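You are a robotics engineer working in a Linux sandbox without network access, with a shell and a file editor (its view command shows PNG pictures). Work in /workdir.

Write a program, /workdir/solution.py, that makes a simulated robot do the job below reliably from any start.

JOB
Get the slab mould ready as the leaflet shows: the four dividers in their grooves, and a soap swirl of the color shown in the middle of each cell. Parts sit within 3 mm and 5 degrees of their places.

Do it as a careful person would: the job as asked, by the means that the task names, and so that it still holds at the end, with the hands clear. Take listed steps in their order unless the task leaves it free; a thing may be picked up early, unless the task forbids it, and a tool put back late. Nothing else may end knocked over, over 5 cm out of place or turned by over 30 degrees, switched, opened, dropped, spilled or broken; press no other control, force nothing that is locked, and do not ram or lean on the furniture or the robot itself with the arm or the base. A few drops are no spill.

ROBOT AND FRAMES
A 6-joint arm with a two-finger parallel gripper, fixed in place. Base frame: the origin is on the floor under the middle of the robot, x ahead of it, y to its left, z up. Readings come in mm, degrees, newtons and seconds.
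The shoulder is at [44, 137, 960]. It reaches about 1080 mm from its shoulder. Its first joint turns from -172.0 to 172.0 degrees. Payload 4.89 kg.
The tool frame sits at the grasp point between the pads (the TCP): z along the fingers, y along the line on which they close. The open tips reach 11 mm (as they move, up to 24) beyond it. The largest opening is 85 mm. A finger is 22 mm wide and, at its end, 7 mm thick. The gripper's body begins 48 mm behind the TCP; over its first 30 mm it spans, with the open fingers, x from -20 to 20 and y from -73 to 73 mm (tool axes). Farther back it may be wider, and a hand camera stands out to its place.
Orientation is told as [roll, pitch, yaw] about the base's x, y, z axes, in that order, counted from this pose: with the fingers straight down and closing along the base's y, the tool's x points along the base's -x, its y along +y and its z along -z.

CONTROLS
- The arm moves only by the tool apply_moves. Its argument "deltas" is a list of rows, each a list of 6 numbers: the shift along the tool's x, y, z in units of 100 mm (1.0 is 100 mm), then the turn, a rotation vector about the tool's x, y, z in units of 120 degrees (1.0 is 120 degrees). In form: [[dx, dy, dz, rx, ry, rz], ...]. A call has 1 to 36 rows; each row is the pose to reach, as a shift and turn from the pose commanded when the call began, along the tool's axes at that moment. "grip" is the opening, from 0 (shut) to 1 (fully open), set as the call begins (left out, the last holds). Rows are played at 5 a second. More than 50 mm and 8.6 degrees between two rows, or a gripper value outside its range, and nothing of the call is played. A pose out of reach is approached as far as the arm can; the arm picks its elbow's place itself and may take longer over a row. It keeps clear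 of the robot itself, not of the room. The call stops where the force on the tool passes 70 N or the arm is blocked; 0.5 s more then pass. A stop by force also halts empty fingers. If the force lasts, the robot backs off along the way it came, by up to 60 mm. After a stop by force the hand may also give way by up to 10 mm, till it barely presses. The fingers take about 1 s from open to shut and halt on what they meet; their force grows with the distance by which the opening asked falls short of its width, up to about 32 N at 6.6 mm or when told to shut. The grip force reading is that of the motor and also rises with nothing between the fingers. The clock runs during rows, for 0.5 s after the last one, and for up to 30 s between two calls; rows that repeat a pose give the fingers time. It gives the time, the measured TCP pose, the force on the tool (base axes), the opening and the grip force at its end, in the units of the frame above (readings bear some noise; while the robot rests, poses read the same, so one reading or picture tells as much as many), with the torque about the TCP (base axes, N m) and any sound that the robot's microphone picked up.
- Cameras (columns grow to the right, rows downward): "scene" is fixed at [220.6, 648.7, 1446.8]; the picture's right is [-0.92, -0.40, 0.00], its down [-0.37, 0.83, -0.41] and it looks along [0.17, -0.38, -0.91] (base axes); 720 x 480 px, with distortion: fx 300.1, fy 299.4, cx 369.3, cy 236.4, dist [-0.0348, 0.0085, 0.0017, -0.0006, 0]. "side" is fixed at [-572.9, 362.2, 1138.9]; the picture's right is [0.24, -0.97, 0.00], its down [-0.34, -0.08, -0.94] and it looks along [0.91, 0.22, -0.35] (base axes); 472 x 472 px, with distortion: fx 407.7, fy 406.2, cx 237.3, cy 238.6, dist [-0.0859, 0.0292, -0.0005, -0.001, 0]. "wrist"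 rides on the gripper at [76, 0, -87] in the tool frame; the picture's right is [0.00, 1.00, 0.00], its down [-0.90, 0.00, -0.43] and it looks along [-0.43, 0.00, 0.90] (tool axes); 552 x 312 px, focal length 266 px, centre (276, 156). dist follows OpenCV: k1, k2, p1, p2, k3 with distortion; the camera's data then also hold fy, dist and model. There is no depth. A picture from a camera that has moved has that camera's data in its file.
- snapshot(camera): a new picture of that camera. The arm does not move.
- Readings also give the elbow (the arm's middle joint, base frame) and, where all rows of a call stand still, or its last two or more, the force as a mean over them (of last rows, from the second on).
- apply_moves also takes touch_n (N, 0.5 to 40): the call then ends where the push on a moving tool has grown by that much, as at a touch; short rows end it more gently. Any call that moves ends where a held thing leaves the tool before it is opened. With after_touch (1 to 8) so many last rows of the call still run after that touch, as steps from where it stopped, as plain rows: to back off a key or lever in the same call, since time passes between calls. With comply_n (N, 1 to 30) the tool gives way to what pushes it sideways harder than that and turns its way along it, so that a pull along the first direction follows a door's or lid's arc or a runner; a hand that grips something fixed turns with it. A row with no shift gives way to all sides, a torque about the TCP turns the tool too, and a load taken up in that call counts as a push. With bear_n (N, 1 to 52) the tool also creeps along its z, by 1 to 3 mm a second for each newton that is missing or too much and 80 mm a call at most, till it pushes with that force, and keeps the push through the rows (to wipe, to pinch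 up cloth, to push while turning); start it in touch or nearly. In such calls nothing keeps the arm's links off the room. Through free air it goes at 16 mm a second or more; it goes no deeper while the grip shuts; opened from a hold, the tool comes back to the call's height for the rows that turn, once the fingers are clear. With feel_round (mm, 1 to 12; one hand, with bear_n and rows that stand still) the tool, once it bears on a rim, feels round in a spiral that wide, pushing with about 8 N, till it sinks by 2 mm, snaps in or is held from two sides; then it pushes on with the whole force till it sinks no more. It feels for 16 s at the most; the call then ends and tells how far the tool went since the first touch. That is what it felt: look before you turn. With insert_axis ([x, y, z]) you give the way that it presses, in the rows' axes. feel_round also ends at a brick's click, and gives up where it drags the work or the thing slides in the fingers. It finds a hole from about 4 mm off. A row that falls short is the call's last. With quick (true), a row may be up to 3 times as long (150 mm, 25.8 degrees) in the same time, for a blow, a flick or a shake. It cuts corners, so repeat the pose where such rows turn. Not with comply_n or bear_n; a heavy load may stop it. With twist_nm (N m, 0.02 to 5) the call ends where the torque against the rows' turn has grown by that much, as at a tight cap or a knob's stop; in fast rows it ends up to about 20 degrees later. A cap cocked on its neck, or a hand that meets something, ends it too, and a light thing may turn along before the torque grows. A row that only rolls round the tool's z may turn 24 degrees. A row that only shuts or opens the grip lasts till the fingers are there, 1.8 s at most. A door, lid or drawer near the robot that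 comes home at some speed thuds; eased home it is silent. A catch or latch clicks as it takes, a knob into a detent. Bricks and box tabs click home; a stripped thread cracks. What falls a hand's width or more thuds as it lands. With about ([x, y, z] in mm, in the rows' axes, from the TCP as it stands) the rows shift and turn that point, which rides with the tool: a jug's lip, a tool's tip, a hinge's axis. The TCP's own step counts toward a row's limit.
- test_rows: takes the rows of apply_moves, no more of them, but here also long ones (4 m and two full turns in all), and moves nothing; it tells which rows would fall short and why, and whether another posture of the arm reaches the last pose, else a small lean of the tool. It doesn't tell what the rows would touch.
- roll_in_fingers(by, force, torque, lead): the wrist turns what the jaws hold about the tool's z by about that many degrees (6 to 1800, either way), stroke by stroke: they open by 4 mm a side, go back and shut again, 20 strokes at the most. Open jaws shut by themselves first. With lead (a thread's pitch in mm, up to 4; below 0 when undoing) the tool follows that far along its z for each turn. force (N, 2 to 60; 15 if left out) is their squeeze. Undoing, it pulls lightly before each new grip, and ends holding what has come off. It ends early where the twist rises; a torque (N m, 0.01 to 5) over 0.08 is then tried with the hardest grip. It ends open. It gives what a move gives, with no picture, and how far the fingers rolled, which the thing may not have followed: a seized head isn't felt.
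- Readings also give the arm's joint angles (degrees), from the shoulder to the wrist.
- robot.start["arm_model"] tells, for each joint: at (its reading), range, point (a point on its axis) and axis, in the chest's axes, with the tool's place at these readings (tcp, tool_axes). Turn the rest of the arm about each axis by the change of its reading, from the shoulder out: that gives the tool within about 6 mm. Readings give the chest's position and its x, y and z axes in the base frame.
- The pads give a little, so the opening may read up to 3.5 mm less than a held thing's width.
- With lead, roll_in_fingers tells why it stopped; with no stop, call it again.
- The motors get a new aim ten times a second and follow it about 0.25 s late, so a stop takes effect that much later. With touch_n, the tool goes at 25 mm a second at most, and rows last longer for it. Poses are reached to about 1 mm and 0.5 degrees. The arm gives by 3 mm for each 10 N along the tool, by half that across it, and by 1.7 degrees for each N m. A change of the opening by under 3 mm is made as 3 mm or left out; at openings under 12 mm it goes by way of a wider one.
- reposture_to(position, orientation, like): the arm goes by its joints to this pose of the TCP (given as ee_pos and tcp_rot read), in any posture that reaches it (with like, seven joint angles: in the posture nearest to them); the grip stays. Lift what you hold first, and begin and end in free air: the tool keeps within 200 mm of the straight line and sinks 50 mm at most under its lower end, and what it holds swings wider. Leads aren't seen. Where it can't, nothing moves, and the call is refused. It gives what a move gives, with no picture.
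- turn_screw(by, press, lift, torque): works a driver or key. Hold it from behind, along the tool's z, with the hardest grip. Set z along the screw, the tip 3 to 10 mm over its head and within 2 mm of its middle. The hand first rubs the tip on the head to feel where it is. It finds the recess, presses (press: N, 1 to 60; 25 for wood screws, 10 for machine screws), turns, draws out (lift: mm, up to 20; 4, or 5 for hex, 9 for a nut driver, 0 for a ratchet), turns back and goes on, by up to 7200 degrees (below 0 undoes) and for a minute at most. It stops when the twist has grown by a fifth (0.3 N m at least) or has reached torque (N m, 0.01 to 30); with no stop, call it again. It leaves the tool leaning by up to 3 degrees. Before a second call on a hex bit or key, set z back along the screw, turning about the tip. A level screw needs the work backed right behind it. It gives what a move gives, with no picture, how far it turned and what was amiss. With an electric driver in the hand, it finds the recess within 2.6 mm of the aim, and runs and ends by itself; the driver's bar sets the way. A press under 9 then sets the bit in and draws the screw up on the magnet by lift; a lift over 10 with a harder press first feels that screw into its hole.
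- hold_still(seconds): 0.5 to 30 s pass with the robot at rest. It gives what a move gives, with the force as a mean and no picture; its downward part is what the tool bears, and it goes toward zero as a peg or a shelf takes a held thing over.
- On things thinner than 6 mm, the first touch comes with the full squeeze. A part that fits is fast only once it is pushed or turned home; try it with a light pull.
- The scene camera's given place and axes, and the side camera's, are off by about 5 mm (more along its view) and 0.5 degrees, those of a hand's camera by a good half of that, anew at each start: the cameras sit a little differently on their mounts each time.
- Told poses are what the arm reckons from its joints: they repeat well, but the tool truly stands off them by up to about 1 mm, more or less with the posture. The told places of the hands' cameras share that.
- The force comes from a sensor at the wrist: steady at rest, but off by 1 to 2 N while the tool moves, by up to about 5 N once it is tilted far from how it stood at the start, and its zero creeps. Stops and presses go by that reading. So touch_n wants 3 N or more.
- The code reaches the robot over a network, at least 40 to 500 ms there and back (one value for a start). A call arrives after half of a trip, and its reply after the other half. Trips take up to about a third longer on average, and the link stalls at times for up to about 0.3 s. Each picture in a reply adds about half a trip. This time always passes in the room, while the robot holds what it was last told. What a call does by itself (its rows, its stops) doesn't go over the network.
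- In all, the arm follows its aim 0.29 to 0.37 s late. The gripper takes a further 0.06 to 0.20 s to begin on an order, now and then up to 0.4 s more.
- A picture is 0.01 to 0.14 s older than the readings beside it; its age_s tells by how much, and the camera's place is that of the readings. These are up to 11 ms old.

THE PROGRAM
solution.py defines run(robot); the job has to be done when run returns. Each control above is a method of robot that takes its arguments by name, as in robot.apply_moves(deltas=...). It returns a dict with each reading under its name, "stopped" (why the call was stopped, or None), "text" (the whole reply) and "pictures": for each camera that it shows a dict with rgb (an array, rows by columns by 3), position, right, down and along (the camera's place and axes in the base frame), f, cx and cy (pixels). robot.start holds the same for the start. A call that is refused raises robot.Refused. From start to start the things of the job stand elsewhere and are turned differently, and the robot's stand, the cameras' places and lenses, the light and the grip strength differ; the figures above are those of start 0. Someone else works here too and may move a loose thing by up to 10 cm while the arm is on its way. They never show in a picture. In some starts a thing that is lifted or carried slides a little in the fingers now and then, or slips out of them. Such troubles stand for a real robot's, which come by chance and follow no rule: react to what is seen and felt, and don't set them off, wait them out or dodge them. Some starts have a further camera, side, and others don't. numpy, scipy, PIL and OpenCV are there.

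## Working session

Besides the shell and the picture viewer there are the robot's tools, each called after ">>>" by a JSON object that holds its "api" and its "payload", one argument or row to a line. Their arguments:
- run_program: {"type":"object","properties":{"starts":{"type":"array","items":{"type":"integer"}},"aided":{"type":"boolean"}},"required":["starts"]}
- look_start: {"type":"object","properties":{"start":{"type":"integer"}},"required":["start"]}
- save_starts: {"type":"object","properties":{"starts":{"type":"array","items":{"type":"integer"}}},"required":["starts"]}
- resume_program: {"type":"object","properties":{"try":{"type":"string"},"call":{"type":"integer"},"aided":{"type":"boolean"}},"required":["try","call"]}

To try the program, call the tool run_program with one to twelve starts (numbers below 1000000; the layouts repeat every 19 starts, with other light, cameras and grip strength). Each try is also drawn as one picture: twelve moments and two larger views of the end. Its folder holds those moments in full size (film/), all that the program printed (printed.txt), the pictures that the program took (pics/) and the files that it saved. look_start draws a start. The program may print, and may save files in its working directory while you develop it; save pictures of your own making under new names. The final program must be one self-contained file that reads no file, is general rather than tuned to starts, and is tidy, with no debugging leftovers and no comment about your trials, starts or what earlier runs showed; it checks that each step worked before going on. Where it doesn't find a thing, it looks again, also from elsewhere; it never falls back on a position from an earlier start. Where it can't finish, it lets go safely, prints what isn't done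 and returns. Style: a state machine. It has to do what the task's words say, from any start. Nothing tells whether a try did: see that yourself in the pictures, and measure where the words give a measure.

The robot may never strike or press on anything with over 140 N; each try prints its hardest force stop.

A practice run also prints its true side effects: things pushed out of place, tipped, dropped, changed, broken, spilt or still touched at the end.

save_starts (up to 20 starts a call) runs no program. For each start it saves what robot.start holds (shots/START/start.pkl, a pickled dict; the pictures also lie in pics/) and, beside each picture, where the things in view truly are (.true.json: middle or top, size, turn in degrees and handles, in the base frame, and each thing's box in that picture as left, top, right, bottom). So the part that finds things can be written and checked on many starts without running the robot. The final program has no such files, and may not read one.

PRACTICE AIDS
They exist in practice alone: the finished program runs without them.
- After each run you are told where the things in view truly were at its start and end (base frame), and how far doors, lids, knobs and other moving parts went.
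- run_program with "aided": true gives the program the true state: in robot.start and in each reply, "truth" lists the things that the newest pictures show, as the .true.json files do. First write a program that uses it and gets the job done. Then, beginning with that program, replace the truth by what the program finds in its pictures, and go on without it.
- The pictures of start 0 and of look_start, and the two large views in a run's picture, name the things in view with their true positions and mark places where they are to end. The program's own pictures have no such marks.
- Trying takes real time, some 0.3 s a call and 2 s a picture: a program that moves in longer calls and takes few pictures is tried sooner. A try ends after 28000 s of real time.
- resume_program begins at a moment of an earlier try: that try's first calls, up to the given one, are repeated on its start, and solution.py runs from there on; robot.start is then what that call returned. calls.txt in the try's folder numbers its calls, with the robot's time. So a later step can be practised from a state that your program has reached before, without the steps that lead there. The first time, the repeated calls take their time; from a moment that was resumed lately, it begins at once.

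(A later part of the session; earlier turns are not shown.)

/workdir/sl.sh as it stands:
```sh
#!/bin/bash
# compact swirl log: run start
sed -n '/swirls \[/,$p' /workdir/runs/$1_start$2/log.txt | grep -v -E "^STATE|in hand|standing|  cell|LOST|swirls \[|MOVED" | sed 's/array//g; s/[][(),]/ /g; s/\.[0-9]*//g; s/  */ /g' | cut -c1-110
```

```bash
cd /workdir; sed -i "s#/swirls \\\\\[/#/STATE choose_swirl/#" sl.sh; ./sl.sh 016 4 | head -70 | cut -c1-70 | paste - - | cut -c1-150; grep -n "MOVED" runs/016_start4/log.txt | tail -5; grep -B3 -A1 "grasp failed 41.2 11.7" runs/016_start9/log.txt | cut -c1-140; grep -n " 10[0-9][0-9]\.[0-9] s" runs/016_start9/calls.txt | head -3
```

```text
 swirl 'yellow' 553 612 756 0 'y' 553 612 757 0 	 grip 553 612 774 0 0 0 42 41 1 0
DROP 0 82 39 	 swirl 'yellow' 417 569 766 94 'y' 417 571 766 90 
 grip 417 569 784 0 0 0 188 35 110 4	 drag 417 567 781 -2 17 0 -0
 swirl 'yellow' 415 578 766 93 'y' 416 579 766 90 	 grip 415 578 784 0 0 0 188 41 98 0
 restand 553 605 760 41 36 0 -49 	 lowered 0 -0 1 29
 swirl 'yellow' 559 599 756 0 'y' 558 599 757 0 	 grip 559 599 774 0 0 0 36 41 1 0
 lowered -0 0 -0 30	 swirl 'red' 565 545 756 0 'r' 564 546 757 0 
 grip 565 545 774 0 0 0 41 41 1 0	DROP 1 -30 51 
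 swirl 'red' 404 673 784 70 'r' 403 674 784 69 	 grip 404 673 802 0 0 0 101 41 72 11
 grasp failed 41 -0	 swirl 'red' 405 673 784 68 'r' 404 674 784 67 'y' 421 655 762 0 
 grip 405 673 802 0 0 0 102 41 70 11	 grasp failed 41 0
 swirl 'red' 406 673 783 68 'r' 406 674 783 65 'y' 423 655 762 0 	 grip 406 673 801 0 0 0 102 41 70 12
 grasp failed 41 0	 swirl 'red' 407 673 782 68 'r' 407 673 782 62 'y' 426 655 762 0 
 grip 407 673 800 0 0 0 103 41 70 13	 grasp failed 41 0
 swirl 'red' 407 672 761 0 'r' 407 672 762 0 	 grip 407 672 779 0 0 0 53 41 1 34
 drag 407 672 772 12 -18 0 0	 swirl 'yellow' 442 641 771 26 'y' 439 643 762 0 
 grip 442 641 789 0 0 0 13 41 27 24	 drag 442 641 782 -18 15 0 -7
 swirl 'yellow' 440 642 760 0 'y' 439 643 762 0 	 grip 440 642 778 0 0 0 88 41 2 20
 drag 440 642 771 -16 13 0 1	 swirl 'yellow' 431 652 761 0 'y' 430 652 762 0 
 grip 427 654 779 0 0 0 -26 35 23 9	 drag 431 652 772 -6 4 0 0
 swirl 'yellow' 429 654 761 0 'y' 428 654 762 0 	 grip 425 655 779 -3 -11 0 -14 35 28 8
 drag 429 654 772 -5 2 0 1	 swirl 'yellow' 429 653 761 0 'y' 428 654 762 0 
 grip 426 655 780 -3 -9 0 -20 35 26 6	 drag 429 653 772 -4 2 0 0
 swirl 'yellow' 428 653 761 0 'y' 428 654 762 0 	 grip 425 656 779 0 0 0 -35 35 24 9
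 drag 428 653 772 -4 2 0 1	 swirl 'yellow' 429 653 761 0 'y' 428 654 762 0 
 grip 425 654 780 -3 -9 0 -17 35 26 7	 drag 429 653 772 -4 2 0 0
 swirl 'yellow' 429 653 761 0 'y' 428 654 762 0 	 grip 427 654 779 -2 -5 0 -21 35 22 6
 drag 429 653 772 -4 2 0 1	 swirl 'yellow' 429 653 761 0 'y' 428 654 762 0 
 grip 426 654 779 -3 -9 0 -19 35 26 6	 drag 429 653 772 -5 2 0 1
 swirl 'yellow' 428 654 761 0 'y' 428 654 762 0 	 grip 425 655 779 -3 -9 0 -19 35 26 7
 drag 428 654 772 -4 2 0 0	 swirl 'yellow' 429 653 761 0 'y' 428 654 762 0 
 grip 426 654 779 -2 -9 0 -17 35 26 8	 drag 429 653 772 -5 3 0 1
 swirl 'yellow' 429 653 760 0 'y' 428 654 762 0 	 grip 425 655 779 -3 -11 0 -16 35 28 8
 drag 429 653 771 -4 2 0 1	 swirl 'yellow' 429 653 761 0 'y' 428 654 762 0 
 grip 425 654 779 -3 -9 0 -20 35 26 7	 drag 429 653 772 -4 2 0 1
119:  MOULD MOVED [361.3 645.6 777.1 -81.9] [365.4 645.6 776.6 -79.5]
125:  MOULD MOVED [361.3 645.6 777.1 -81.9] [365.5 645.4 776.8 -79.5]
126:  MOULD MOVED [361.3 645.6 777.1 -81.9] [365.4 645.2 776.6 -79.4]
127:  MOULD MOVED [361.3 645.6 777.1 -81.9] [365.2 645.7 776.9 -79.5]
134:  MOULD MOVED [361.3 645.6 777.1 -81.9] [365.3 645.3 777.  -79.4]
  swirl ('yellow', array([382.8, 514.1, 761.7]), 179.5) [('y', [382.0, 514.0, 762.0], 180)]
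STATE take_swirl 954.8
  grip [382.8 514.1 779.7] [ 0.   0.   0.  91.1] 41.0 182 0.0
  grasp failed 41.2 11.7
STATE fetch_swirl 969.1
395:395 1000.0 s apply_moves
396:396 1001.8 s apply_moves
397:397 1003.8 s apply_moves
```

```bash
cd /workdir && wc -l src/*.py && cat build.sh && cat src/g_job.py
```

```text
   83 src/a_head.py
  159 src/b_view.py
  107 src/c_mould.py
  111 src/d_divider.py
  180 src/d_stray.py
  196 src/e_swirl.py
  107 src/f_arm.py
   91 src/f_grips.py
  826 src/g_job.py
   29 src/z_dbg.py
 1889 total
#!/bin/bash
cd /workdir
if [ "$1" = release ]; then cat src/[a-y]_*.py | grep -v '#DBG' > solution.py; else cat src/[a-z]_*.py > solution.py; fi
python3 -c "import ast;ast.parse(open('solution.py').read())"; wc -l solution.py

# ---------------------------------------------------------------- the job

Slot = namedtuple("Slot", "kind place yaw")
SLOTS = [Slot("long", (0.0, side * PITCH[1] / 2, FLOOR + TALL - RIM), 0.0) for side in (1, -1)] + \
        [Slot("short", (side * PITCH[0] / 2, 0.0, FLOOR + TALL - RIM), 90.0) for side in (1, -1)]
CELLS = {((col - 1) * PITCH[0], (1 - row) * PITCH[1], FLOOR + SWIRL_TALL / 2 - RIM): colour
         for row, colours in enumerate(PLAN) for col, colour in enumerate(colours)}
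# The TCP's lowest height on the way between places: with a swirl, and otherwise.
CARRY_SWIRL, CARRY = RIM + 55.0, RIM + 75.0
WORKSPACE = np.array([400.0, 400.0, TABLE])


class Stuck(Exception):
    """The job cannot be carried on."""


class Job:
    """A state machine: each state is a method that returns the next one."""

    def __init__(self, robot):
        self.robot, self.arm = robot, Arm(robot)
        self.mount, self.balance, self.margin = np.zeros(6), np.ones(3, np.float32), 16
        self.mould, self.boards = None, {}
        self.open_slots, self.open_cells = list(SLOTS), list(CELLS)
        self.slot = self.swirl = self.cell = self.stray = None     # what is being worked on
        self.held = self.taken_at = None    # its pose in the tool frame, and the tool's as it took it
        self.racked, self.swirls = [], []   # the dividers and swirls that are known to wait
        self.misses, self.views, self.search = [], [], None
        self.tries, self.least_left = Counter(), len(SLOTS) + len(CELLS)

    def run(self):
        state = self.survey
        while state:
            try:
                log('STATE',state.__name__,self.arm.reply['time'])  #DBG
                state = state()
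            except (Stuck, self.robot.Refused) as reason:
                state = self.give_up(reason)

    def count(self, task, limit):
        self.tries[task] += 1
        if self.tries[task] > limit:
            raise Stuck(f"{task} failed {limit} times")
        return self.tries[task]

    def book_progress(self):
        """Each part that is newly in place starts the counts of tries afresh."""
        left = len(self.open_slots) + len(self.open_cells)
        if left < self.least_left:
            self.least_left, self.tries, self.misses = left, Counter(), []

    # ---- looking and moving

    def look(self):
        reply = self.robot.snapshot(camera="wrist")
        self.truth = reply.get('truth',[])  #DBG
        view = HandView(reply["pictures"]["wrist"], self.mount, self.balance, self.arm.opening, self.margin); view.truth=self.truth; view.raw=reply["pictures"]["wrist"]; return view  #DBG
        return HandView(reply["pictures"]["wrist"], self.mount, self.balance, self.arm.opening, self.margin)

    def fixed_views(self):
        return [View(self.robot.snapshot(camera=name)["pictures"][name])
                for name in self.robot.start["pictures"] if name != "wrist"]

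    def travel(self, place, axes, height=CARRY, **options):
        """Goes up, across and down, clear of all that is on the table."""
        arm, legs = self.arm, []
        if arm.place[2] < height - 1:
            legs.append((at_height(arm.place, height), arm.axes))
        if place[2] < height - 1:
            legs.append((at_height(place, height), axes))
        if not arm.go(*legs, (place, axes), **options):
            log('  travel stopped',arm.reply['stopped'],arm.place,place)  #DBG
            return False
        return True

    def look_from(self, camera, yaw, grip=None, raised=0.0):
        """A picture with the camera at this place, tilted and drawn in as far as reach demands."""
        for lean in range(0, 60, 3):
            axes = tool_axes(yaw, leaning(outward(camera), lean) + leaning(yaw, raised))
            place = camera - axes @ HandView.CAMERA_PLACE - heading(outward(camera)) * 3 * lean
            if in_reach(place, axes):
                break
        self.travel(place, axes, grip=grip)
        return self.look()

    def look_round(self, centre, height, back, raised):
        """Takes four pictures of a place, from all round it."""
        yaws = sorted(outward(centre) + np.array([-135.0, -45.0, 45.0, 135.0]))
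        if Arm.parameters(self.arm.place, self.arm.axes)[6] > outward(centre):
            yaws.reverse()
        self.views = [self.look_from(at_height(centre, TABLE + height) - back * heading(yaw), yaw, 0.0, raised)
                      for yaw in yaws]
        for view in self.views:
            before = self.mould
            if self.track_mould(view) and gap(before, self.mould) < 6:
                self.mould = before

    def drag(self, top, yaw, shift):
        """Presses the shut fingertips on a thing and slides it along."""
        arm, place, axes = self.arm, top + tip_depth(0.0) * UP, tool_axes(yaw)
        self.travel(place + 25.0 * UP, axes, grip=0.0, rest=3)
        arm.go((place - 7.0 * UP, axes), step=2.0, touch_n=3.0)
        log('  drag',top,shift,round(arm.place[2]-place[2],1))  #DBG
        if abs(arm.place[2] - place[2]) < 6:
            arm.shift(shift, step=4.0, bear_n=5.0)
        arm.shift(30.0 * UP, step=10.0)

    def slot_pose(self, slot):
        yaw = nearest_yaw(self.mould[3] + slot.yaw, outward(self.mould))
        return np.r_[placed(self.mould, slot.place), yaw]

    def track_mould(self, view):
        """Updates the mould's pose from a picture; tells whether the picture showed it."""
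        fit = fit_mould(view, self.mould) or fit_mould(view, self.mould, (3, 2))
        if fit is None:
            for _, guess in find_mould(view, self.mould, 160.0):
                fit = fit_mould(view, np.r_[guess[:3], nearest_yaw(guess[3], self.mould[3])])
        if fit is not None:
            if gap(fit[0],self.mould)>1: log('  MOULD MOVED',self.mould,fit[0])  #DBG
            self.mould = fit[0]
        return fit is not None

    def search_mould(self, guesses):
        """Looks from high up at each guess until the hand's camera has the mould."""
        for guess in guesses:
            yaw = outward(guess)
            view = self.look_from(at_height(guess, RIM + 370.0) - 200.0 * heading(yaw), yaw)
            like = yaw - 90 if self.mould is None else self.mould[3]
            for height in (RIM, RIM - 9.0, RIM + 9.0):
                for _, rough in find_mould(view, at_height(guess, height), 250.0, count=2):
                    fit = fit_mould(view, np.r_[rough[:3], nearest_yaw(rough[3], like)])
                    if fit is not None:
                        self.mould = fit[0]
                        return (view, *fit)
        raise Stuck("the mould was not found")

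    def sweep(self):
        """Places all round the robot's reach, for a search."""
        return [at_height(FIRST_AXIS + 650.0 * heading(yaw), TABLE) for yaw in (60, 30, 90, 0, 120, -30)]

    def refind_mould(self):
        self.count("finding the mould", 8)
        self.search_mould([self.mould] + self.sweep())

    def find_board(self, name):
        """Looks for a board anew: with the fixed cameras, then with the hand's."""
        self.count(f"finding the {name}", 6)
        def views():
            yield from self.fixed_views()
            for guess in self.sweep():
                yaw = outward(guess)
                yield self.look_from(at_height(guess, RIM + 370.0) - 200.0 * heading(yaw), yaw)
        for view in views():
            boards = find_boards(view, WORKSPACE, 600.0)
            if name in boards:
                self.boards[name] = boards[name]
                return
        raise Stuck(f"the board with the {name} was not found")

    # ---- states: getting ready

    def survey(self):
        guesses = []
        for name, picture in self.robot.start["pictures"].items():
            if name != "wrist":
                view = View(picture)
                guesses += find_mould(view, at_height(WORKSPACE, RIM), 600.0, count=2)
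                self.boards = find_boards(view, WORKSPACE, 600.0) | self.boards
        guesses = [pose for _, pose in sorted(guesses, key=lambda guess: -guess[0])]
        sight = self.search_mould(guesses[:3] + self.sweep())
        self.mount, self.mould, _ = calibrate([sight])
        self.balance = colour_balance(sight[0])
        return self.calibrate_camera

    def calibrate_camera(self):
        self.count("calibrating the hand's camera", 4)
        ahead, sights = nearest_yaw(self.mould[3], outward(self.mould), 90.0), []
        for spin, height, back, aside in ((0, 290, 110, 80), (0, 180, 125, 0), (0, 290, 110, -80),
                                          (-80, 190, 130, 0), (80, 190, 130, 0)):
            yaw = ahead + spin
            view = self.look_from(self.mould[:3] + height * UP - back * heading(yaw)
                                  + aside * heading(yaw + 90), yaw)
            fit = fit_mould(view, self.mould)
            if fit is None:
                self.refind_mould()
                return self.calibrate_camera
            sights.append((view, *fit))
        mount, self.mould, worst = calibrate(sights)
        log('  calibrated',mount.round(2),self.mould.round(2),round(worst,2),self.balance)  #DBG
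        if worst > 0.6:
            return self.calibrate_camera
        self.mount, self.margin = mount, 4
        return self.inspect

    def inspect(self):
        """Looks into the mould, notes what is in place and picks the next step."""
        yaw = nearest_yaw(self.mould[3] + 90, outward(self.mould))
        before = self.mould
        view = self.look_from(self.mould[:3] + 230.0 * UP - 90.0 * heading(yaw), yaw, FULL_OPENING)
        if not self.track_mould(view):
            self.refind_mould()
        if gap(before, self.mould) > 8 or abs(before[3] - self.mould[3]) > 8:
            return self.inspect
        self.open_slots = [s for s in SLOTS if not is_seated(view, s, self.mould)]
        self.book_progress()
        if self.open_slots:
            self.slot = self.open_slots[0]
            return self.fetch_divider
        self.open_cells, in_place = [], []
        for cell, colour in CELLS.items():
            middle = placed(self.mould, cell)
            swirl = fit_swirl(view, Swirl(colour, middle, UP), 6.0, slack=0.3)
            if swirl and (cell==self.cell or gap(swirl.centre, middle) > 1.8): log('  cell',cell[:2],swirl.colour,(swirl.centre-middle).round(1),round(angle_between(swirl.axis,UP),1),round(fit_swirl.l,2))  #DBG
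            if swirl and swirl.colour == colour and gap(swirl.centre, middle) < 1.8 and swirl.axis[2] > 0.98:
                in_place.append(swirl)
            else:
                self.open_cells.append(cell)
        self.book_progress()
        self.swirls = [s for s in self.swirls if not self.in_mould(s.centre, 25.0)]
        self.note(find_swirls(view, self.mould, 200.0, in_place), mould_too=True)
        if len(self.swirls) < len(self.open_cells):
            self.arm.set_grip(0.0)
            self.note(find_swirls(self.look(), self.mould, 200.0, in_place), mould_too=True)
        return self.choose_swirl if self.open_cells else self.finish

    # ---- states: dividers

    def spot_divider(self, kind):
        """The rough pose of a divider of this kind on its board, or None."""
        if "dividers" not in self.boards:
            self.find_board("dividers")
        board = self.boards["dividers"]
        yaw = nearest_yaw(board[3] + 90, outward(board))
        for aside in (0.0, 70.0, -70.0):
            view = self.look_from(board[:3] + 300.0 * UP - 130.0 * heading(yaw)
                                  + aside * heading(yaw + 90), yaw, FULL_OPENING)
            self.racked = [(each, pose) for each in LENGTH for pose in find_dividers(view, each, board, 260.0)
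                           if not self.in_mould(pose)]
            found = [pose for each, pose in self.racked if each == kind]
            if found:
                pose = min(found, key=lambda pose: gap(pose, self.mould))
                self.racked = [entry for entry in self.racked if entry[1] is not pose]
                return pose
        return None

    def in_mould(self, point, margin=0.0):
        return (np.abs(local(self.mould, point[:3])[:2]) < np.add(WALL_HALF, margin)).all()

    @staticmethod
    def divider_grip(kind, pose, from_end=GRIP_FROM_END):
        """Where the TCP is when it holds a divider at pose."""
        return placed(pose, (from_end - LENGTH[kind] / 2, 0.0, GRIP_OVER_TOP))

    def fetch_divider(self):
        kind, arm = self.slot.kind, self.arm
        tries = self.count("fetching a divider", 9)
        pose = self.spot_divider(kind)
        if pose is None and self.held is None:
            self.find_board("dividers")
            return self.fetch_divider
        if pose is None or tries % 3 == 0:
            self.stray = Plate((self.boards["dividers"] if pose is None else pose)[:3], None)
            return self.seek_divider
        for _ in range(4):
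            pose[3] = nearest_yaw(pose[3], outward(pose))
            above = self.divider_grip(kind, pose, END_IN_VIEW) + 90.0 * UP
            self.travel(above, tool_axes(pose[3]), grip=50.0)
            view = self.look()
            exact = fit_divider(view, kind, pose)
            log('  divider',pose.round(1),exact if exact is None else exact.round(2))  #DBG
            if exact is None:
                near = [p for p in find_dividers(view, kind, pose, 160.0) if gap(p, pose) < 30]
                if not near:
                    return self.fetch_divider
                pose = near[0]
                continue
            shift, pose = local(pose, exact[:3]), exact
            if abs(shift[1]) < 2.5 and abs(shift[0]) < 12:
                break
        else:
            return self.fetch_divider
        grip, axes = self.divider_grip(kind, pose, END_IN_VIEW), tool_axes(pose[3])
        arm.go((grip + 50.0 * UP, axes), (grip + 28.0 * UP, axes), step=15.0, grip=22.0, rest=3)
        if arm.go((grip, axes), step=3.0, touch_n=5.0) and self.take_divider(pose):
            arm.shift(25.0 * UP, step=8.0, touch_n=12.0)
            return self.carry_divider
        arm.set_grip(22.0)
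        arm.shift(60.0 * UP)
        return self.fetch_divider

    def take_divider(self, pose):
        """With the open fingers astride a standing divider, finds its end and shuts them on it."""
        kind, arm = self.slot.kind, self.arm
        for _ in range(3):
            exact = fit_divider(self.look(), kind, pose)
            log('  astride',pose.round(2),exact if exact is None else exact.round(2))  #DBG
            if exact is not None:
< truncated lines 315-569 >
... np.cross(out, UP)
        by_faces = self.holds(THICK)
        if by_faces:
            along = heading(nearest_yaw(bearing(along), outward(corner)))
            lean, inset = np.cross(UP, out) * 45.0, 3.0
        else:
            along *= np.sign(self.held.axes[1, 2])
            roll = -np.degrees(np.arcsin(self.held.axes[2, 2]))
            excess = roll - np.clip(roll, -12, 12)
            lean, inset = np.cross(UP, out) * excess, 7.0 if excess else 3.0
        axes = tool_axes(bearing(along), lean)
        self.stray = Plate(corner - inset * out + THICK / 2 * UP, None)
        place = self.stray.centre - axes @ self.held.centre
        self.travel(place + 45.0 * UP, axes, step=20.0)
        if arm.opening > 1:
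            arm.go((place - 12.0 * UP, axes), step=2.0, touch_n=5.0)
            log('  laid',arm.place-place,arm.opening,lean)  #DBG
            arm.set_grip(arm.opening + 14.0)
            arm.shift(-30.0 * axes[:, 2], step=6.0)
        return self.seek_divider

    def scoop_divider(self):
        """Takes the divider that lies on the wall by its faces, one finger under its top edge."""
        arm, (corner, out) = self.arm, self.ledge()
        along = np.cross(out, UP)
        corner = corner + along * ((self.stray.centre - corner) @ along)
        place, axes = scoop_pose(corner, out)
        log('  scoop',place,Arm.parameters(place,axes)[3:])  #DBG
        back = -40.0 * axes[:, 2]
        self.travel(place + back, axes, grip=54.0)
        if arm.go((place, axes), step=2.0, touch_n=5.0):
            arm.set_grip(0.0, rest=7)
            log('  shut',arm.opening,arm.force)  #DBG
            if self.holds(THICK):
                up = np.cross(axes[:, 1], along)
                up *= np.sign(up[2])
                self.hold(Plate(corner - 4.0 * up, np.c_[along, np.cross(up, along), up]))
                arm.shift(50.0 * UP, step=8.0)
                return self.regrip_divider
            arm.set_grip(54.0)
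        arm.shift(back, step=8.0)
        return self.seek_divider

    # ---- states: swirls

    def note(self, seen, mould_too=False):
        """Adds swirls to those known to wait, but none out of reach or on the leaflet behind the mould."""
        for swirl in seen:
            behind, aside, _ = local(np.r_[self.mould[:3], outward(self.mould)], swirl.centre)
            if (300 < gap(swirl.centre, FIRST_AXIS) < 1050 and (behind < 230 or abs(aside) > 0.75 * behind)
                    and (mould_too or not self.in_mould(swirl.centre, 10.0))):
                self.swirls = [s for s in self.swirls if gap(s.centre, swirl.centre) > 25] + [swirl]

    def sightings(self):
        """The loose swirls in one picture after another: of their board, round the mould, of everything."""
        if "swirls" not in self.boards:
            self.find_board("swirls")
        board = self.boards["swirls"]
        for centre in (board, (board + self.mould) / 2, self.mould):
            for spin in (0.0, 80.0, -80.0):
                yaw = outward(centre) + spin
                view = self.look_from(at_height(centre, BOARD + 270.0) - 170.0 * heading(yaw), yaw, FULL_OPENING)
                yield find_swirls(view, centre, 260.0)
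        for view in self.fixed_views():
            view.rgb *= colour_balance(view)
            yield find_swirls(view, self.mould, 550.0)

    def choose_swirl(self):
        wanted = [s for s in self.swirls if s.colour in {CELLS[cell] for cell in self.open_cells}]
        if not wanted:
            self.search = self.search or self.sightings()
            seen = next(self.search, None)
            if seen is None:
                self.count("finding a swirl", 1)
                self.search = None
                return self.inspect
            self.note(seen)
            log('  swirls',[(s.colour[0],*s.centre[:2].astype(int).tolist()) for s in self.swirls])  #DBG
            return self.choose_swirl
        self.swirl = min(wanted, key=lambda s: (not self.in_mould(s.centre, 25.0), gap(s.centre, FIRST_AXIS)))
        self.swirls = [s for s in self.swirls if s is not self.swirl]
        return self.fetch_swirl

    def fetch_swirl(self):
        """Has a close look at the chosen swirl: one if it stands on its board, else from all round."""
        self.count("fetching a swirl", 30)
        rough, swirl = self.swirl, None
        if not self.in_mould(rough.centre, 25.0):
            yaw = outward(rough.centre)
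            view = self.look_from(at_height(rough.centre, BOARD + 185.0) - 105.0 * heading(yaw), yaw, 60.0)
            swirl = fit_swirl(view, rough._replace(axis=UP), 22.0, tilts=(0.0, 22.0))
            seen = find_swirls(view, rough.centre, 130.0, [swirl] if swirl else [])
            self.note(seen)
            if swirl is None and all(gap(s.centre, rough.centre) > 35 for s in seen):
                log('  swirl failed to show',rough.centre)  #DBG
                return self.choose_swirl
        if swirl is None:
            self.look_round(rough.centre, 215.0, *((85.0, 8.0) if self.in_mould(rough.centre, 25.0) else (140.0, 16.0)))
            swirl = locate_swirl(self.views, rough)
            dumps(self,rough)  #DBG
        log('  swirl',swirl and (swirl.colour,swirl.centre.round(1),round(angle_between(swirl.axis,UP),1)),[(t['name'][0],t['centre'],t['tilt']) for t in self.truth if 'soap' in t['name'] and gap(t['centre'],rough.centre)<30])  #DBG
        self.swirls = [s for s in self.swirls if gap(s.centre, (swirl or rough).centre) > 25]
        cells = [cell for cell in self.open_cells if swirl and CELLS[cell] == swirl.colour]
        if not cells:
            return self.choose_swirl
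        self.swirl, self.cell = swirl, min(cells, key=lambda cell: gap(placed(self.mould, cell), swirl.centre))
        return self.take_swirl

    def take_swirl(self):
        arm, swirl = self.arm, self.swirl
        in_cell = self.in_mould(swirl.centre) and swirl.centre[2] < RIM
        if in_cell and abs(swirl.axis[2]) < 0.25:
            swirl = swirl._replace(centre=at_height(swirl.centre, FLOOR + SWIRL_RADIUS))
        grip = min(swirl_grips(swirl), default=None, key=lambda grip: (
            grip.cost + 30 * self.clash(grip) + in_cell * angle_between(grip.axes[:, 2], -UP)))
        if grip is None:
            return self.choose_swirl
        log('  grip',grip.place.round(1),Arm.parameters(*grip[:2])[3:].round(1),grip.opening,round(grip.cost),round(self.clash(grip),1))  #DBG
        missed = any(gap(swirl.centre, miss) < 3 for miss in self.misses)
        if in_cell and (missed or self.clash(grip) > 1):
            return self.drag_swirl
        self.travel(grip.place + 45.0 * UP, grip.axes, grip.place[2] + 60.0, grip=grip.opening, rest=2)
        arm.go((grip.place, grip.axes), step=3.0, touch_n=5.0)
        if arm.place[2] < grip.place[2] + 4:
            arm.set_grip(0.0)
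            if self.holds(grip.width):
                place, axes = self.taken_at = arm.measured()
                axis = swirl.axis @ axes * ((0, 1, 0) if grip.width == SWIRL_TALL else (1, 0, 1))
                self.held = Swirl(swirl.colour, (swirl.centre - place) @ axes * (1, 0, 1), unit(axis))
                self.search = None
                arm.shift(35.0 * UP, step=10.0)
                return self.set_swirl if angle_between(self.held.axis, -UP) < 10 else self.restand_swirl
            arm.set_grip(grip.opening)
        log('  grasp failed',arm.opening,round(arm.place[2]-grip.place[2],1))  #DBG
        self.misses.append(swirl.centre)
        arm.shift(45.0 * UP, step=15.0)
        return self.fetch_swirl

    def drag_swirl(self):
        """Gets a swirl in a cell off the walls: slides it if it stands, else rolls it or tips it over."""
        swirl, yaw = self.swirl, nearest_yaw(self.mould[3], outward(self.mould), 90.0)
        middle = min((placed(self.mould, cell) for cell in CELLS), key=lambda middle: gap(middle, swirl.centre))
        shift, top = at_height(middle - swirl.centre, 0.0), swirl.centre + SWIRL_TALL / 2 * UP
        if abs(swirl.axis[2]) < 0.7:
            along, across = heading(bearing(swirl.axis)), heading(bearing(swirl.axis) + 90)
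            if self.count("freeing a swirl", 12) % 2 and abs(shift @ across) > 6:
                shift = np.clip(2 * shift @ across, -18, 18) * across
            else:
                shift = np.copysign(32.0, shift @ along) * along
            yaw = nearest_yaw(bearing(across), yaw)
            top = at_height(swirl.centre, FLOOR + 2 * SWIRL_RADIUS) - 2.0 * unit(shift)
        self.drag(top, yaw, shift)
        self.misses = []
        return self.inspect

    def holding_pose(self, centre, yaw):
        """The tool pose that has the held swirl at centre, as nearly upright as the hand may lean."""
        lean = 0.0 if abs(self.held.axis[1]) > 0.9 else np.clip(upright_lean(self.held.axis), -55.0, 40.0)
        axes = tool_axes(yaw, leaning(yaw, lean))
        return centre - axes @ self.held.centre, axes

    def measure_held_swirl(self, view):
        guess = Swirl(None, view.from_tool(self.held.centre), view.tool[1] @ self.held.axis)
        swirl = fit_swirl(view, guess, 12.0, tilts=(0.0, 15.0), slack=0.3)
        log('  in hand',self.held.centre.round(1),swirl and (view.to_tool(swirl.centre).round(1),round(angle_between(swirl.axis,guess.axis),1)),self.arm.opening,dbg(self,'swirl'))  #DBG
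        if swirl and (np.linalg.norm(swirl.centre - guess.centre) > 2.5 or angle_between(swirl.axis, guess.axis) > 4):
            self.held = Swirl(self.held.colour, view.to_tool(swirl.centre), swirl.axis @ view.tool[1])

    def lower_swirl(self, place, axes):
        """Lowers the held swirl till it touches; tells whether that was at about this tool pose."""
        arm = self.arm
        arm.go((at_height(place, max(arm.place[2], place[2] + 50.0)), axes), (place + 50.0 * UP, axes), step=20.0, rest=0)
        if arm.go((place + 5.0 * UP, axes), step=4.0, touch_n=5.0):
            arm.shift(-17.0 * UP, step=1.0, touch_n=3.0)
        log('  lowered',(arm.place-place).round(1),arm.opening)  #DBG
        return abs(arm.place[2] - place[2]) < 9 and arm.opening > 15

    def release_swirl(self):
        self.arm.set_grip(self.arm.opening + 8.0)
        self.arm.shift(45.0 * UP, step=15.0)

    def restand_swirl(self):
        """Puts the held swirl on a free place of its board, nearer to upright, to take it anew."""
        arm = self.arm
        self.count("standing a swirl up", 12)

        def cost(grip):
            spot = grip.place + grip.axes @ self.held.centre
            room = min([gap(spot, s.centre) for s in self.swirls] + [gap(spot, miss) + 25 for miss in self.misses] + [60])
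            return (0.1 * gap(spot, FIRST_AXIS) + 0.1 * wrist_spin(*grip[:2]) - 3 * room + 10 * self.clash(grip)
                    + max(330 - gap(grip.place - 242.0 * grip.axes[:, 2], FIRST_AXIS), 0))

        spots = placed(self.boards["swirls"], [(x, y, 14.0) for x in range(-75, 76, 25) for y in range(-90, 91, 30)])
        grip = min((Grip(*self.holding_pose(spot, outward(spot) + spin), 38.0, 30.0, 0.0)
                    for spot in spots for spin in range(-120, 121, 30)), key=cost)
        spot = grip.place + grip.axes @ self.held.centre
        log('  restand',spot,Arm.parameters(*grip[:2])[3:])  #DBG
        self.travel(at_height(grip.place, CARRY_SWIRL), grip.axes, CARRY_SWIRL, step=30.0)
        if arm.opening < 15:
            return self.lose_swirl
        if not self.lower_swirl(*grip[:2]):
            self.misses.append(spot)
            return self.restand_swirl
        self.release_swirl()
        self.swirl = Swirl(self.held.colour, at_height(spot, BOARD + SWIRL_TALL / 2), UP)
        if self.cell is None:
            self.note([self.swirl])
            return self.inspect
        return self.fetch_swirl

    def set_swirl(self):
        """Carries the held swirl to its cell and stands it in the middle."""
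        arm = self.arm
        tries = self.count("setting a swirl", 20)
        yaw = nearest_yaw(self.mould[3] + 90, outward(self.mould))
        place, axes = self.holding_pose(placed(self.mould, self.cell), yaw)
        self.travel(at_height(place, CARRY_SWIRL), axes, CARRY_SWIRL, step=30.0)
        if not self.holds(2 * SWIRL_RADIUS):
            return self.lose_swirl
        arm.go((at_height(place, RIM + 100.0), axes), step=20.0)
        view, before = self.look(), self.mould
        if not self.track_mould(view):
            self.refind_mould()
        if gap(before, self.mould) > 8 or not self.holds(2 * SWIRL_RADIUS):
            return self.set_swirl
        self.measure_held_swirl(view)
        if angle_between(self.held.axis, -UP) > 20:
            return self.restand_swirl
        middle = placed(self.mould, self.cell)
        if not self.lower_swirl(*self.holding_pose(middle, nearest_yaw(self.mould[3] + 90, yaw))):
            log('  lowering failed')  #DBG
            if tries % 2 and self.holds(2 * SWIRL_RADIUS):
                return self.set_swirl
            self.cell = None
            return self.restand_swirl if self.holds(2 * SWIRL_RADIUS) else self.lose_swirl
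        swirl = fit_swirl(self.look(), Swirl(None, middle, UP), 12.0, slack=0.3)
        log('  standing',swirl and ((swirl.centre-middle).round(1),round(angle_between(swirl.axis,UP),1)))  #DBG
        if swirl and gap(swirl.centre, middle) > 1.2:
            there = arm.place + at_height(middle - swirl.centre, 3.0)
            arm.go((arm.place + 3.0 * UP, arm.axes), (there, arm.axes), step=2.0, touch_n=5.0)
            arm.shift(-7.0 * UP, step=1.0, touch_n=3.0)
        self.release_swirl()
        return self.inspect

    def lose_swirl(self):
        """Goes on without the swirl that has left the fingers; it is found like any other."""
        log('  LOST swirl',self.arm.place)  #DBG
        self.arm.shift(30.0 * UP, step=10.0)
        return self.inspect

    # ---- states: the end

    def finish(self):
        print("The mould is ready: four dividers and nine swirls are in place.")

    def give_up(self, reason):
        """Puts what the hand holds back where it was taken, clears the hand and says what is left."""
        arm = self.arm
        try:
            if arm.opening > 1.5 and arm.reply["grasp_force"] > 3 and self.taken_at:
                place, axes = self.taken_at
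                self.travel(place + 45.0 * UP, axes, step=20.0)
                arm.go((place - 5.0 * UP, axes), step=2.0, touch_n=4.0)
                arm.set_grip(arm.opening + 10.0)
            arm.go((at_height(arm.place, max(arm.place[2], RIM + 120.0)), arm.axes), step=15.0, touch_n=15.0)
        except self.robot.Refused as refusal:
            print(f"The hand could not be cleared: {refusal}")
        print(f"Not finished, as {reason}. Still to be put in: {len(self.open_slots)} dividers, "
              f"and swirls {[CELLS[cell] for cell in self.open_cells]}.")


def run(robot):
    np.set_printoptions(precision=2,suppress=True,linewidth=170)  #DBG
    Job(robot).run()
```

```bash
cd /workdir && sed -n 310,575p src/g_job.py
```

```text
    def holds(self, width):
        return width - 2.5 < self.arm.opening < width + 2.5 and self.arm.reply["grasp_force"] > 3

    def carry_divider(self):
        """Brings the divider over the mould, its end over the wood, and sees if it has slid."""
        kind, arm = self.slot.kind, self.arm
        self.count("carrying a divider", 16)
        goal, before = self.slot_pose(self.slot), self.mould
        camera = HandView.CAMERA_PLACE + HandView.CAMERA_AXES @ self.mount[:3]
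        end = self.held_top + [LENGTH[kind] / 2, 0.0, 0.0]
        behind = camera + (end - camera) * (85.0 - camera[2]) / (end[2] - camera[2])
        wall = placed(goal, (-LENGTH[kind] / 2 - 1.0 - WALL / 2, 0.0, 0.0))
        self.travel(at_height(wall + behind[0] * heading(goal[3]), RIM + 85.0), tool_axes(goal[3]))
        view = self.look()
        if not self.holds(THICK):
            return self.recover
        if not self.track_mould(view):
            self.refind_mould()
        if gap(before, self.mould) > 2 or abs(before[3] - self.mould[3]) > 1:
            return self.carry_divider
        held = fit_held_divider(view, kind, self.held_top)
        held = None if held is None else fit_near_end(view, kind, held, 10.0)
        log('  carried',self.held_top.round(2),held if held is None else view.to_tool(held[:3]).round(2),dbg(self,'divider'))  #DBG
        if held is None or abs(view.to_tool(held[:3])[0] - self.held_top[0]) > 2.2:
            return self.regrip_divider
        return self.line_up_divider

    def line_up_divider(self):
        """Brings the divider just over its grooves, in the arm's steps of 1 mm and 0.5 degrees."""
        kind, arm = self.slot.kind, self.arm
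        self.count("seating a divider", 14)
        goal = self.slot_pose(self.slot)
        grip, axes = self.divider_grip(kind, goal), tool_axes(goal[3])
        arm.go((at_height(grip, arm.place[2]), axes), step=20.0, rest=0)
        if not arm.go((grip + (RIM - FLOOR + 4.0) * UP, axes), step=5.0, touch_n=6.0):
            return self.regrip_divider
        for _ in range(4):
            view = self.look()
            if not self.holds(THICK):
                return self.recover
            if not self.track_mould(view) or gap(goal, self.slot_pose(self.slot)) > 5:
                return self.carry_divider
            held = fit_held_divider(view, kind, self.held_top)
            if held is None:
                return self.regrip_divider
            goal = self.slot_pose(self.slot)
            spin = round(2 * wrap(goal[3] - held[3], 180)) / 2
            foot = held[:3] + TALL * view.tool[1][:, 2]
            shift = goal[:3] - view.tool[0] - turn(spin * UP) @ (foot - view.tool[0])
            steps = [at_height(np.floor(shift) + (i, j, 0), 0.0) for i in (0, 1) for j in (0, 1)]
            step = min(steps, key=lambda s: np.hypot(*((s - shift) @ turn(UP * goal[3]))[:2] * (1, 2)))
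            log('  error',local(goal,foot)[:2].round(2),round(wrap(goal[3]-held[3],180),2),step,spin,view.to_tool(held[:3]).round(2),dbg(self,'divider'))  #DBG
            if not spin and not step.any():
                break
            arm.go((arm.place + step, turn(spin * UP) @ arm.axes), rest=2)
        return self.seat_divider

    def seat_divider(self):
        """Wiggles the divider into its grooves and lowers it until it stands on the floor."""
        arm = self.arm
        start = at_height(arm.place, RIM + TALL + self.held_top[2])
        along, across = arm.axes[:, 0], arm.axes[:, 1]
        legs = [(start + 1.2 * (a * along + b * across) - (1 + 0.6 * k) * UP, arm.axes)
                for k, a in enumerate((0, 1, -1, 0, 1, -1)) for b in (1, 1, -1, -1)]
        if arm.go(*legs, (start - 5.0 * UP, arm.axes), touch_n=16.0):
            arm.go((start - (RIM - FLOOR + 4.0) * UP, arm.axes), step=2.0, touch_n=8.0)
        proud = arm.place[2] - start[2] + RIM - FLOOR
        log('  seat depth',round(proud,1),arm.force,arm.opening)  #DBG
        if not self.holds(THICK):
            return self.recover
        if abs(proud) > 2.5:
            arm.go((at_height(arm.place, CARRY + 20.0), arm.axes), step=6.0, touch_n=15.0)
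            return self.regrip_divider
        arm.set_grip(16.0)
        arm.shift(40.0 * UP, step=15.0)
        return self.inspect

    def regrip_divider(self):
        """Stands the held divider on the mould's wall, which levels it, and takes it anew."""
        kind, arm = self.slot.kind, self.arm
        self.count("taking a divider anew", 12)
        wall = np.sign(self.slot.place[:2]) * np.add(WALL_HALF, WALL / 2)
        stand = self.slot_pose(Slot(kind, (*wall, TALL), self.slot.yaw))
        axes = turn(UP * stand[3]) @ self.held.axes.T
        grip = stand[:3] - axes @ self.held_top
        arm.go((at_height(arm.place, grip[2] + 60.0), arm.axes), (grip + 60.0 * UP, axes), step=20.0)
        arm.go((grip - 15.0 * UP, axes), step=2.0, touch_n=9.0)
        log('  stood',(arm.place-grip).round(1))  #DBG
        if not self.holds(THICK):
            return self.recover
        if arm.place[2] < grip[2] - 13:
            return self.carry_divider
        arm.set_grip(13.0)
        arm.go((self.divider_grip(kind, stand, END_IN_VIEW), tool_axes(stand[3])), step=5.0)
        if not self.take_divider(stand):
            return self.recover
        arm.shift(25.0 * UP, step=10.0)
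        return self.line_up_divider

    # ---- states: a divider that has left the fingers

    def recover(self):
        log('  LOST',self.arm.place)  #DBG
        self.stray = Plate(self.arm.place + self.arm.axes @ self.held.centre, None)
        self.arm.set_grip(30.0)
        return self.seek_divider

    def standing(self):
        """Kind and pose of the dividers that are known to stand in the mould or on their board."""
        return self.racked + [(slot.kind, self.slot_pose(slot)) for slot in SLOTS if slot not in self.open_slots]

    def ground(self, points, views=()):
        """The height of what is under each point; a board is told by its colour in views."""
        heights = np.full(len(points), TABLE)
        if views:
            warmth = np.array([tints(view.colours(points * (1, 1, 0) + BOARD * UP))[0] for view in views])
            heights[2 * (warmth > 0.27).sum(0) > np.isfinite(warmth).sum(0)] = BOARD
        beyond = (np.abs(local(self.mould, points)[:, :2]) - WALL_HALF).max(1)
        heights = np.select([beyond < -LINER - 1, beyond < WALL + 1], [FLOOR, RIM], heights)
        for kind, pose in self.standing():
            heights[(np.abs(local(pose, points)[:, :2]) < (LENGTH[kind] / 2, THICK / 2 + 1)).all(1)] = pose[2]
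        for swirl in self.swirls:
            off = np.linalg.norm((points - swirl.centre)[:, :2], axis=1)
            heights = np.maximum(heights, swirl.centre[2] + np.minimum(12.0, 40.0 - 2.0 * off))
        return heights

    def clash(self, grip, views=()):
        """How deep the hand would have to go into other things for a grip."""
        hand = hand_points(grip)
        return max((self.ground(hand, views) - hand[:, 2]).max(), 0.0)

    def spot_stray(self, centre):
        """The likeliest stray divider round centre: score, plate, and the place and views it was seen in."""
        self.look_round(centre, 250.0, 165.0, 18.0)
        found = find_plates(self.views, self.slot.kind)
        dump(self, self.views, found)  #DBG
        sightings = [(0.0, None, centre, self.views)]
        for score, plate in found:
            yaw, upright = bearing(plate.axes[:, 0]), abs(plate.axes[2, 2]) > 0.85
            if not upright and self.in_mould(plate.centre, -20.0) and abs(wrap(yaw - self.mould[3], 90)) < 4:
                score *= 0.7        # the mould's own edges can look like that
            if not (upright and any(abs(local(pose, plate.centre)[1]) < 12 and abs(wrap(yaw - pose[3], 180)) < 4
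                                    and abs(plate.centre[2] + TALL / 2 - pose[2]) < 10
                                    for kind, pose in self.standing() if kind == self.slot.kind)):
                sightings.append((score, plate, centre, self.views))
        return max(sightings, key=lambda sighting: sighting[0])

    def seek_divider(self):
        """Finds the stray divider, and picks the way to take it."""
        self.count("picking up a divider", 20)
        sightings = []
        for centre in (self.stray.centre, self.mould, self.boards["dividers"]):
            sightings.append(self.spot_stray(centre))
            score, plate = sightings[-1][:2]
            if score > 0.25 and gap(plate.centre, centre) > 50:
                sightings[-1] = self.spot_stray(plate.centre)
            if sightings[-1][0] > 0.48:
                break
        score, plate, _, self.views = max(sightings, key=lambda sighting: sighting[0])
        if score < 0.36:
            return self.inspect
        if np.linalg.norm(plate.centre - self.stray.centre) > 12:
            self.misses = []
        self.stray = plate
        corner, out = self.ledge()
        offset = plate.centre - corner
        if plate.axes[:, 2] @ out > 0.97 and abs(offset[2] - THICK / 2) < 5 and -8 < offset @ out < 2:
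            return self.scoop_divider
        return self.pick_divider

    def hold(self, plate):
        """Notes how the divider, now shut in the fingers, lies in them."""
        place, axes = self.taken_at = self.arm.measured()
        along = plate.axes[:, 0] @ axes * [1, 0, 1]
        along, up = -np.sign(along[0]) * unit(along), plate.axes[:, 2] @ axes
        if self.holds(THICK):
            up = np.cross(along, (0, 1, 0))
            up *= np.sign(up @ (plate.axes[:, 2] @ axes))
        self.held = Plate((plate.centre - place) @ axes * [1, 0, 1], np.c_[along, np.cross(up, along), up])

    def pick_divider(self):
        """Takes the stray divider from above, by its faces if it is steep and else by its edges."""
        arm, out = self.arm, self.ledge()[1]

        def cost(grip):
            laying = np.sign(grip.axes[:, 1] @ self.stray.axes[:, 2]) * np.cross(out, UP)
            spin = abs(wrap(bearing(laying) - outward(grip.place))) if grip.width > THICK else 0.0
            return (grip.cost + 20 * max(self.clash(grip, self.views) - 1.5, 0)
                    + 0.05 * min(wrist_spin(*grip[:2]) + spin + 1e4 * (spin > 160), 1e4)
                    + 100 * sum(gap(grip.place, miss) < 25 for miss in self.misses))

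        grip = min(plate_grips(self.slot.kind, self.stray), key=cost)
        log('  pick',round(cost(grip)),grip.place,Arm.parameters(grip.place,grip.axes)[3:],grip[2:],round(self.clash(grip,self.views),1))  #DBG
        if abs(self.stray.axes[2, 1]) > 0.8 and (self.clash(grip, self.views) > 3.5 or len(self.misses) > 2):
            return self.drag_divider
        way = grip.axes[:, 2]
        self.travel(grip.place - 45.0 * way, grip.axes, grip=grip.opening)
        if not arm.go((grip.place + 7.0 * way, grip.axes), step=2.0, touch_n=4.0):
            arm.shift(-1.0 * way)
        log('  reached',round((arm.place-grip.place)@way,1))  #DBG
        self.misses.append(grip.place)
        if (arm.place - grip.place) @ way > -5:
            arm.set_grip(0.0)
            log('  shut',arm.opening)  #DBG
            if self.holds(THICK) or 30 < arm.opening < TALL + 2.5:
                self.hold(self.stray)
                arm.shift(50.0 * UP, step=5.0, touch_n=12.0)
                upright = self.holds(THICK) and self.held.axes[2, 2] < 0
                return self.regrip_divider if upright else self.lay_divider
            arm.set_grip(grip.opening)
        arm.shift(-45.0 * way, step=10.0)
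        return self.seek_divider

    def drag_divider(self):
        """Slides a divider that lies flat to where the fingers have room beside it."""
        plate, half = self.stray, LENGTH[self.slot.kind] / 2
        outline = plate.centre + np.array([(t, 0, z) for t in np.linspace(-half, half, 15) for z in (-17, 17)]) @ plate.axes.T
        grips = [g for g in plate_grips(self.slot.kind, plate) if g.width > THICK and g.axes[:, 0] @ plate.axes[:, 0] > 0]
        away = heading(outward(plate.centre))

        def cost(shift):
            swept = np.concatenate([outline + part * shift for part in np.linspace(0.2, 1.0, 5)])
            in_the_way = (self.ground(swept, self.views) - swept[:, 2] > 1.0).mean()
            beside = [self.clash(grip._replace(place=grip.place + shift, opening=grip.opening + 10), self.views)
                      for grip in grips]
            return 300 * in_the_way + 5 * np.mean(np.sort(beside)[:3]) + 0.1 * np.hypot(*shift[:2]) + max(-shift @ away - 15, 0)

        shift = min((far * heading(bearing(plate.axes[:, 0]) + yaw) for far in (20, 40, 70, 100, 140)
                     for yaw in range(0, 360, 15)), key=cost)
        self.drag(plate.centre + THICK / 2 * UP, nearest_yaw(bearing(plate.axes[:, 0]) + 90, bearing(away)), shift)
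        self.stray, self.misses = Plate(plate.centre + shift, None), []
        return self.seek_divider

    def ledge(self):
        """A free stretch of the long wall by the robot: its outer top corner and its outward normal."""
        side = -np.sign(heading(self.mould[3] + 90) @ heading(outward(self.mould)))
        u = sum(-1.8 * slot.place[0] for slot in SLOTS if slot not in self.open_slots)
        return placed(self.mould, (u, side * (WALL_HALF[1] + WALL), 0.0)), side * heading(self.mould[3] + 90)

    def lay_divider(self):
        """Lays the divider flat on the wall, its top edge standing out, for the fingers to get under."""
        arm, (corner, out) = self.arm, self.ledge()
        along = np.cross(out, UP)
        by_faces = self.holds(THICK)
        if by_faces:
            along = heading(nearest_yaw(bearing(along), outward(corner)))
            lean, inset = np.cross(UP, out) * 45.0, 3.0
        else:
            along *= np.sign(self.held.axes[1, 2])
            roll = -np.degrees(np.arcsin(self.held.axes[2, 2]))
            excess = roll - np.clip(roll, -12, 12)
            lean, inset = np.cross(UP, out) * excess, 7.0 if excess else 3.0
        axes = tool_axes(bearing(along), lean)
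        self.stray = Plate(corner - inset * out + THICK / 2 * UP, None)
        place = self.stray.centre - axes @ self.held.centre
        self.travel(place + 45.0 * UP, axes, step=20.0)
        if arm.opening > 1:
            arm.go((place - 12.0 * UP, axes), step=2.0, touch_n=5.0)
            log('  laid',arm.place-place,arm.opening,lean)  #DBG
            arm.set_grip(arm.opening + 14.0)
            arm.shift(-30.0 * axes[:, 2], step=6.0)
        return self.seek_divider

    def scoop_divider(self):
        """Takes the divider that lies on the wall by its faces, one finger under its top edge."""
```

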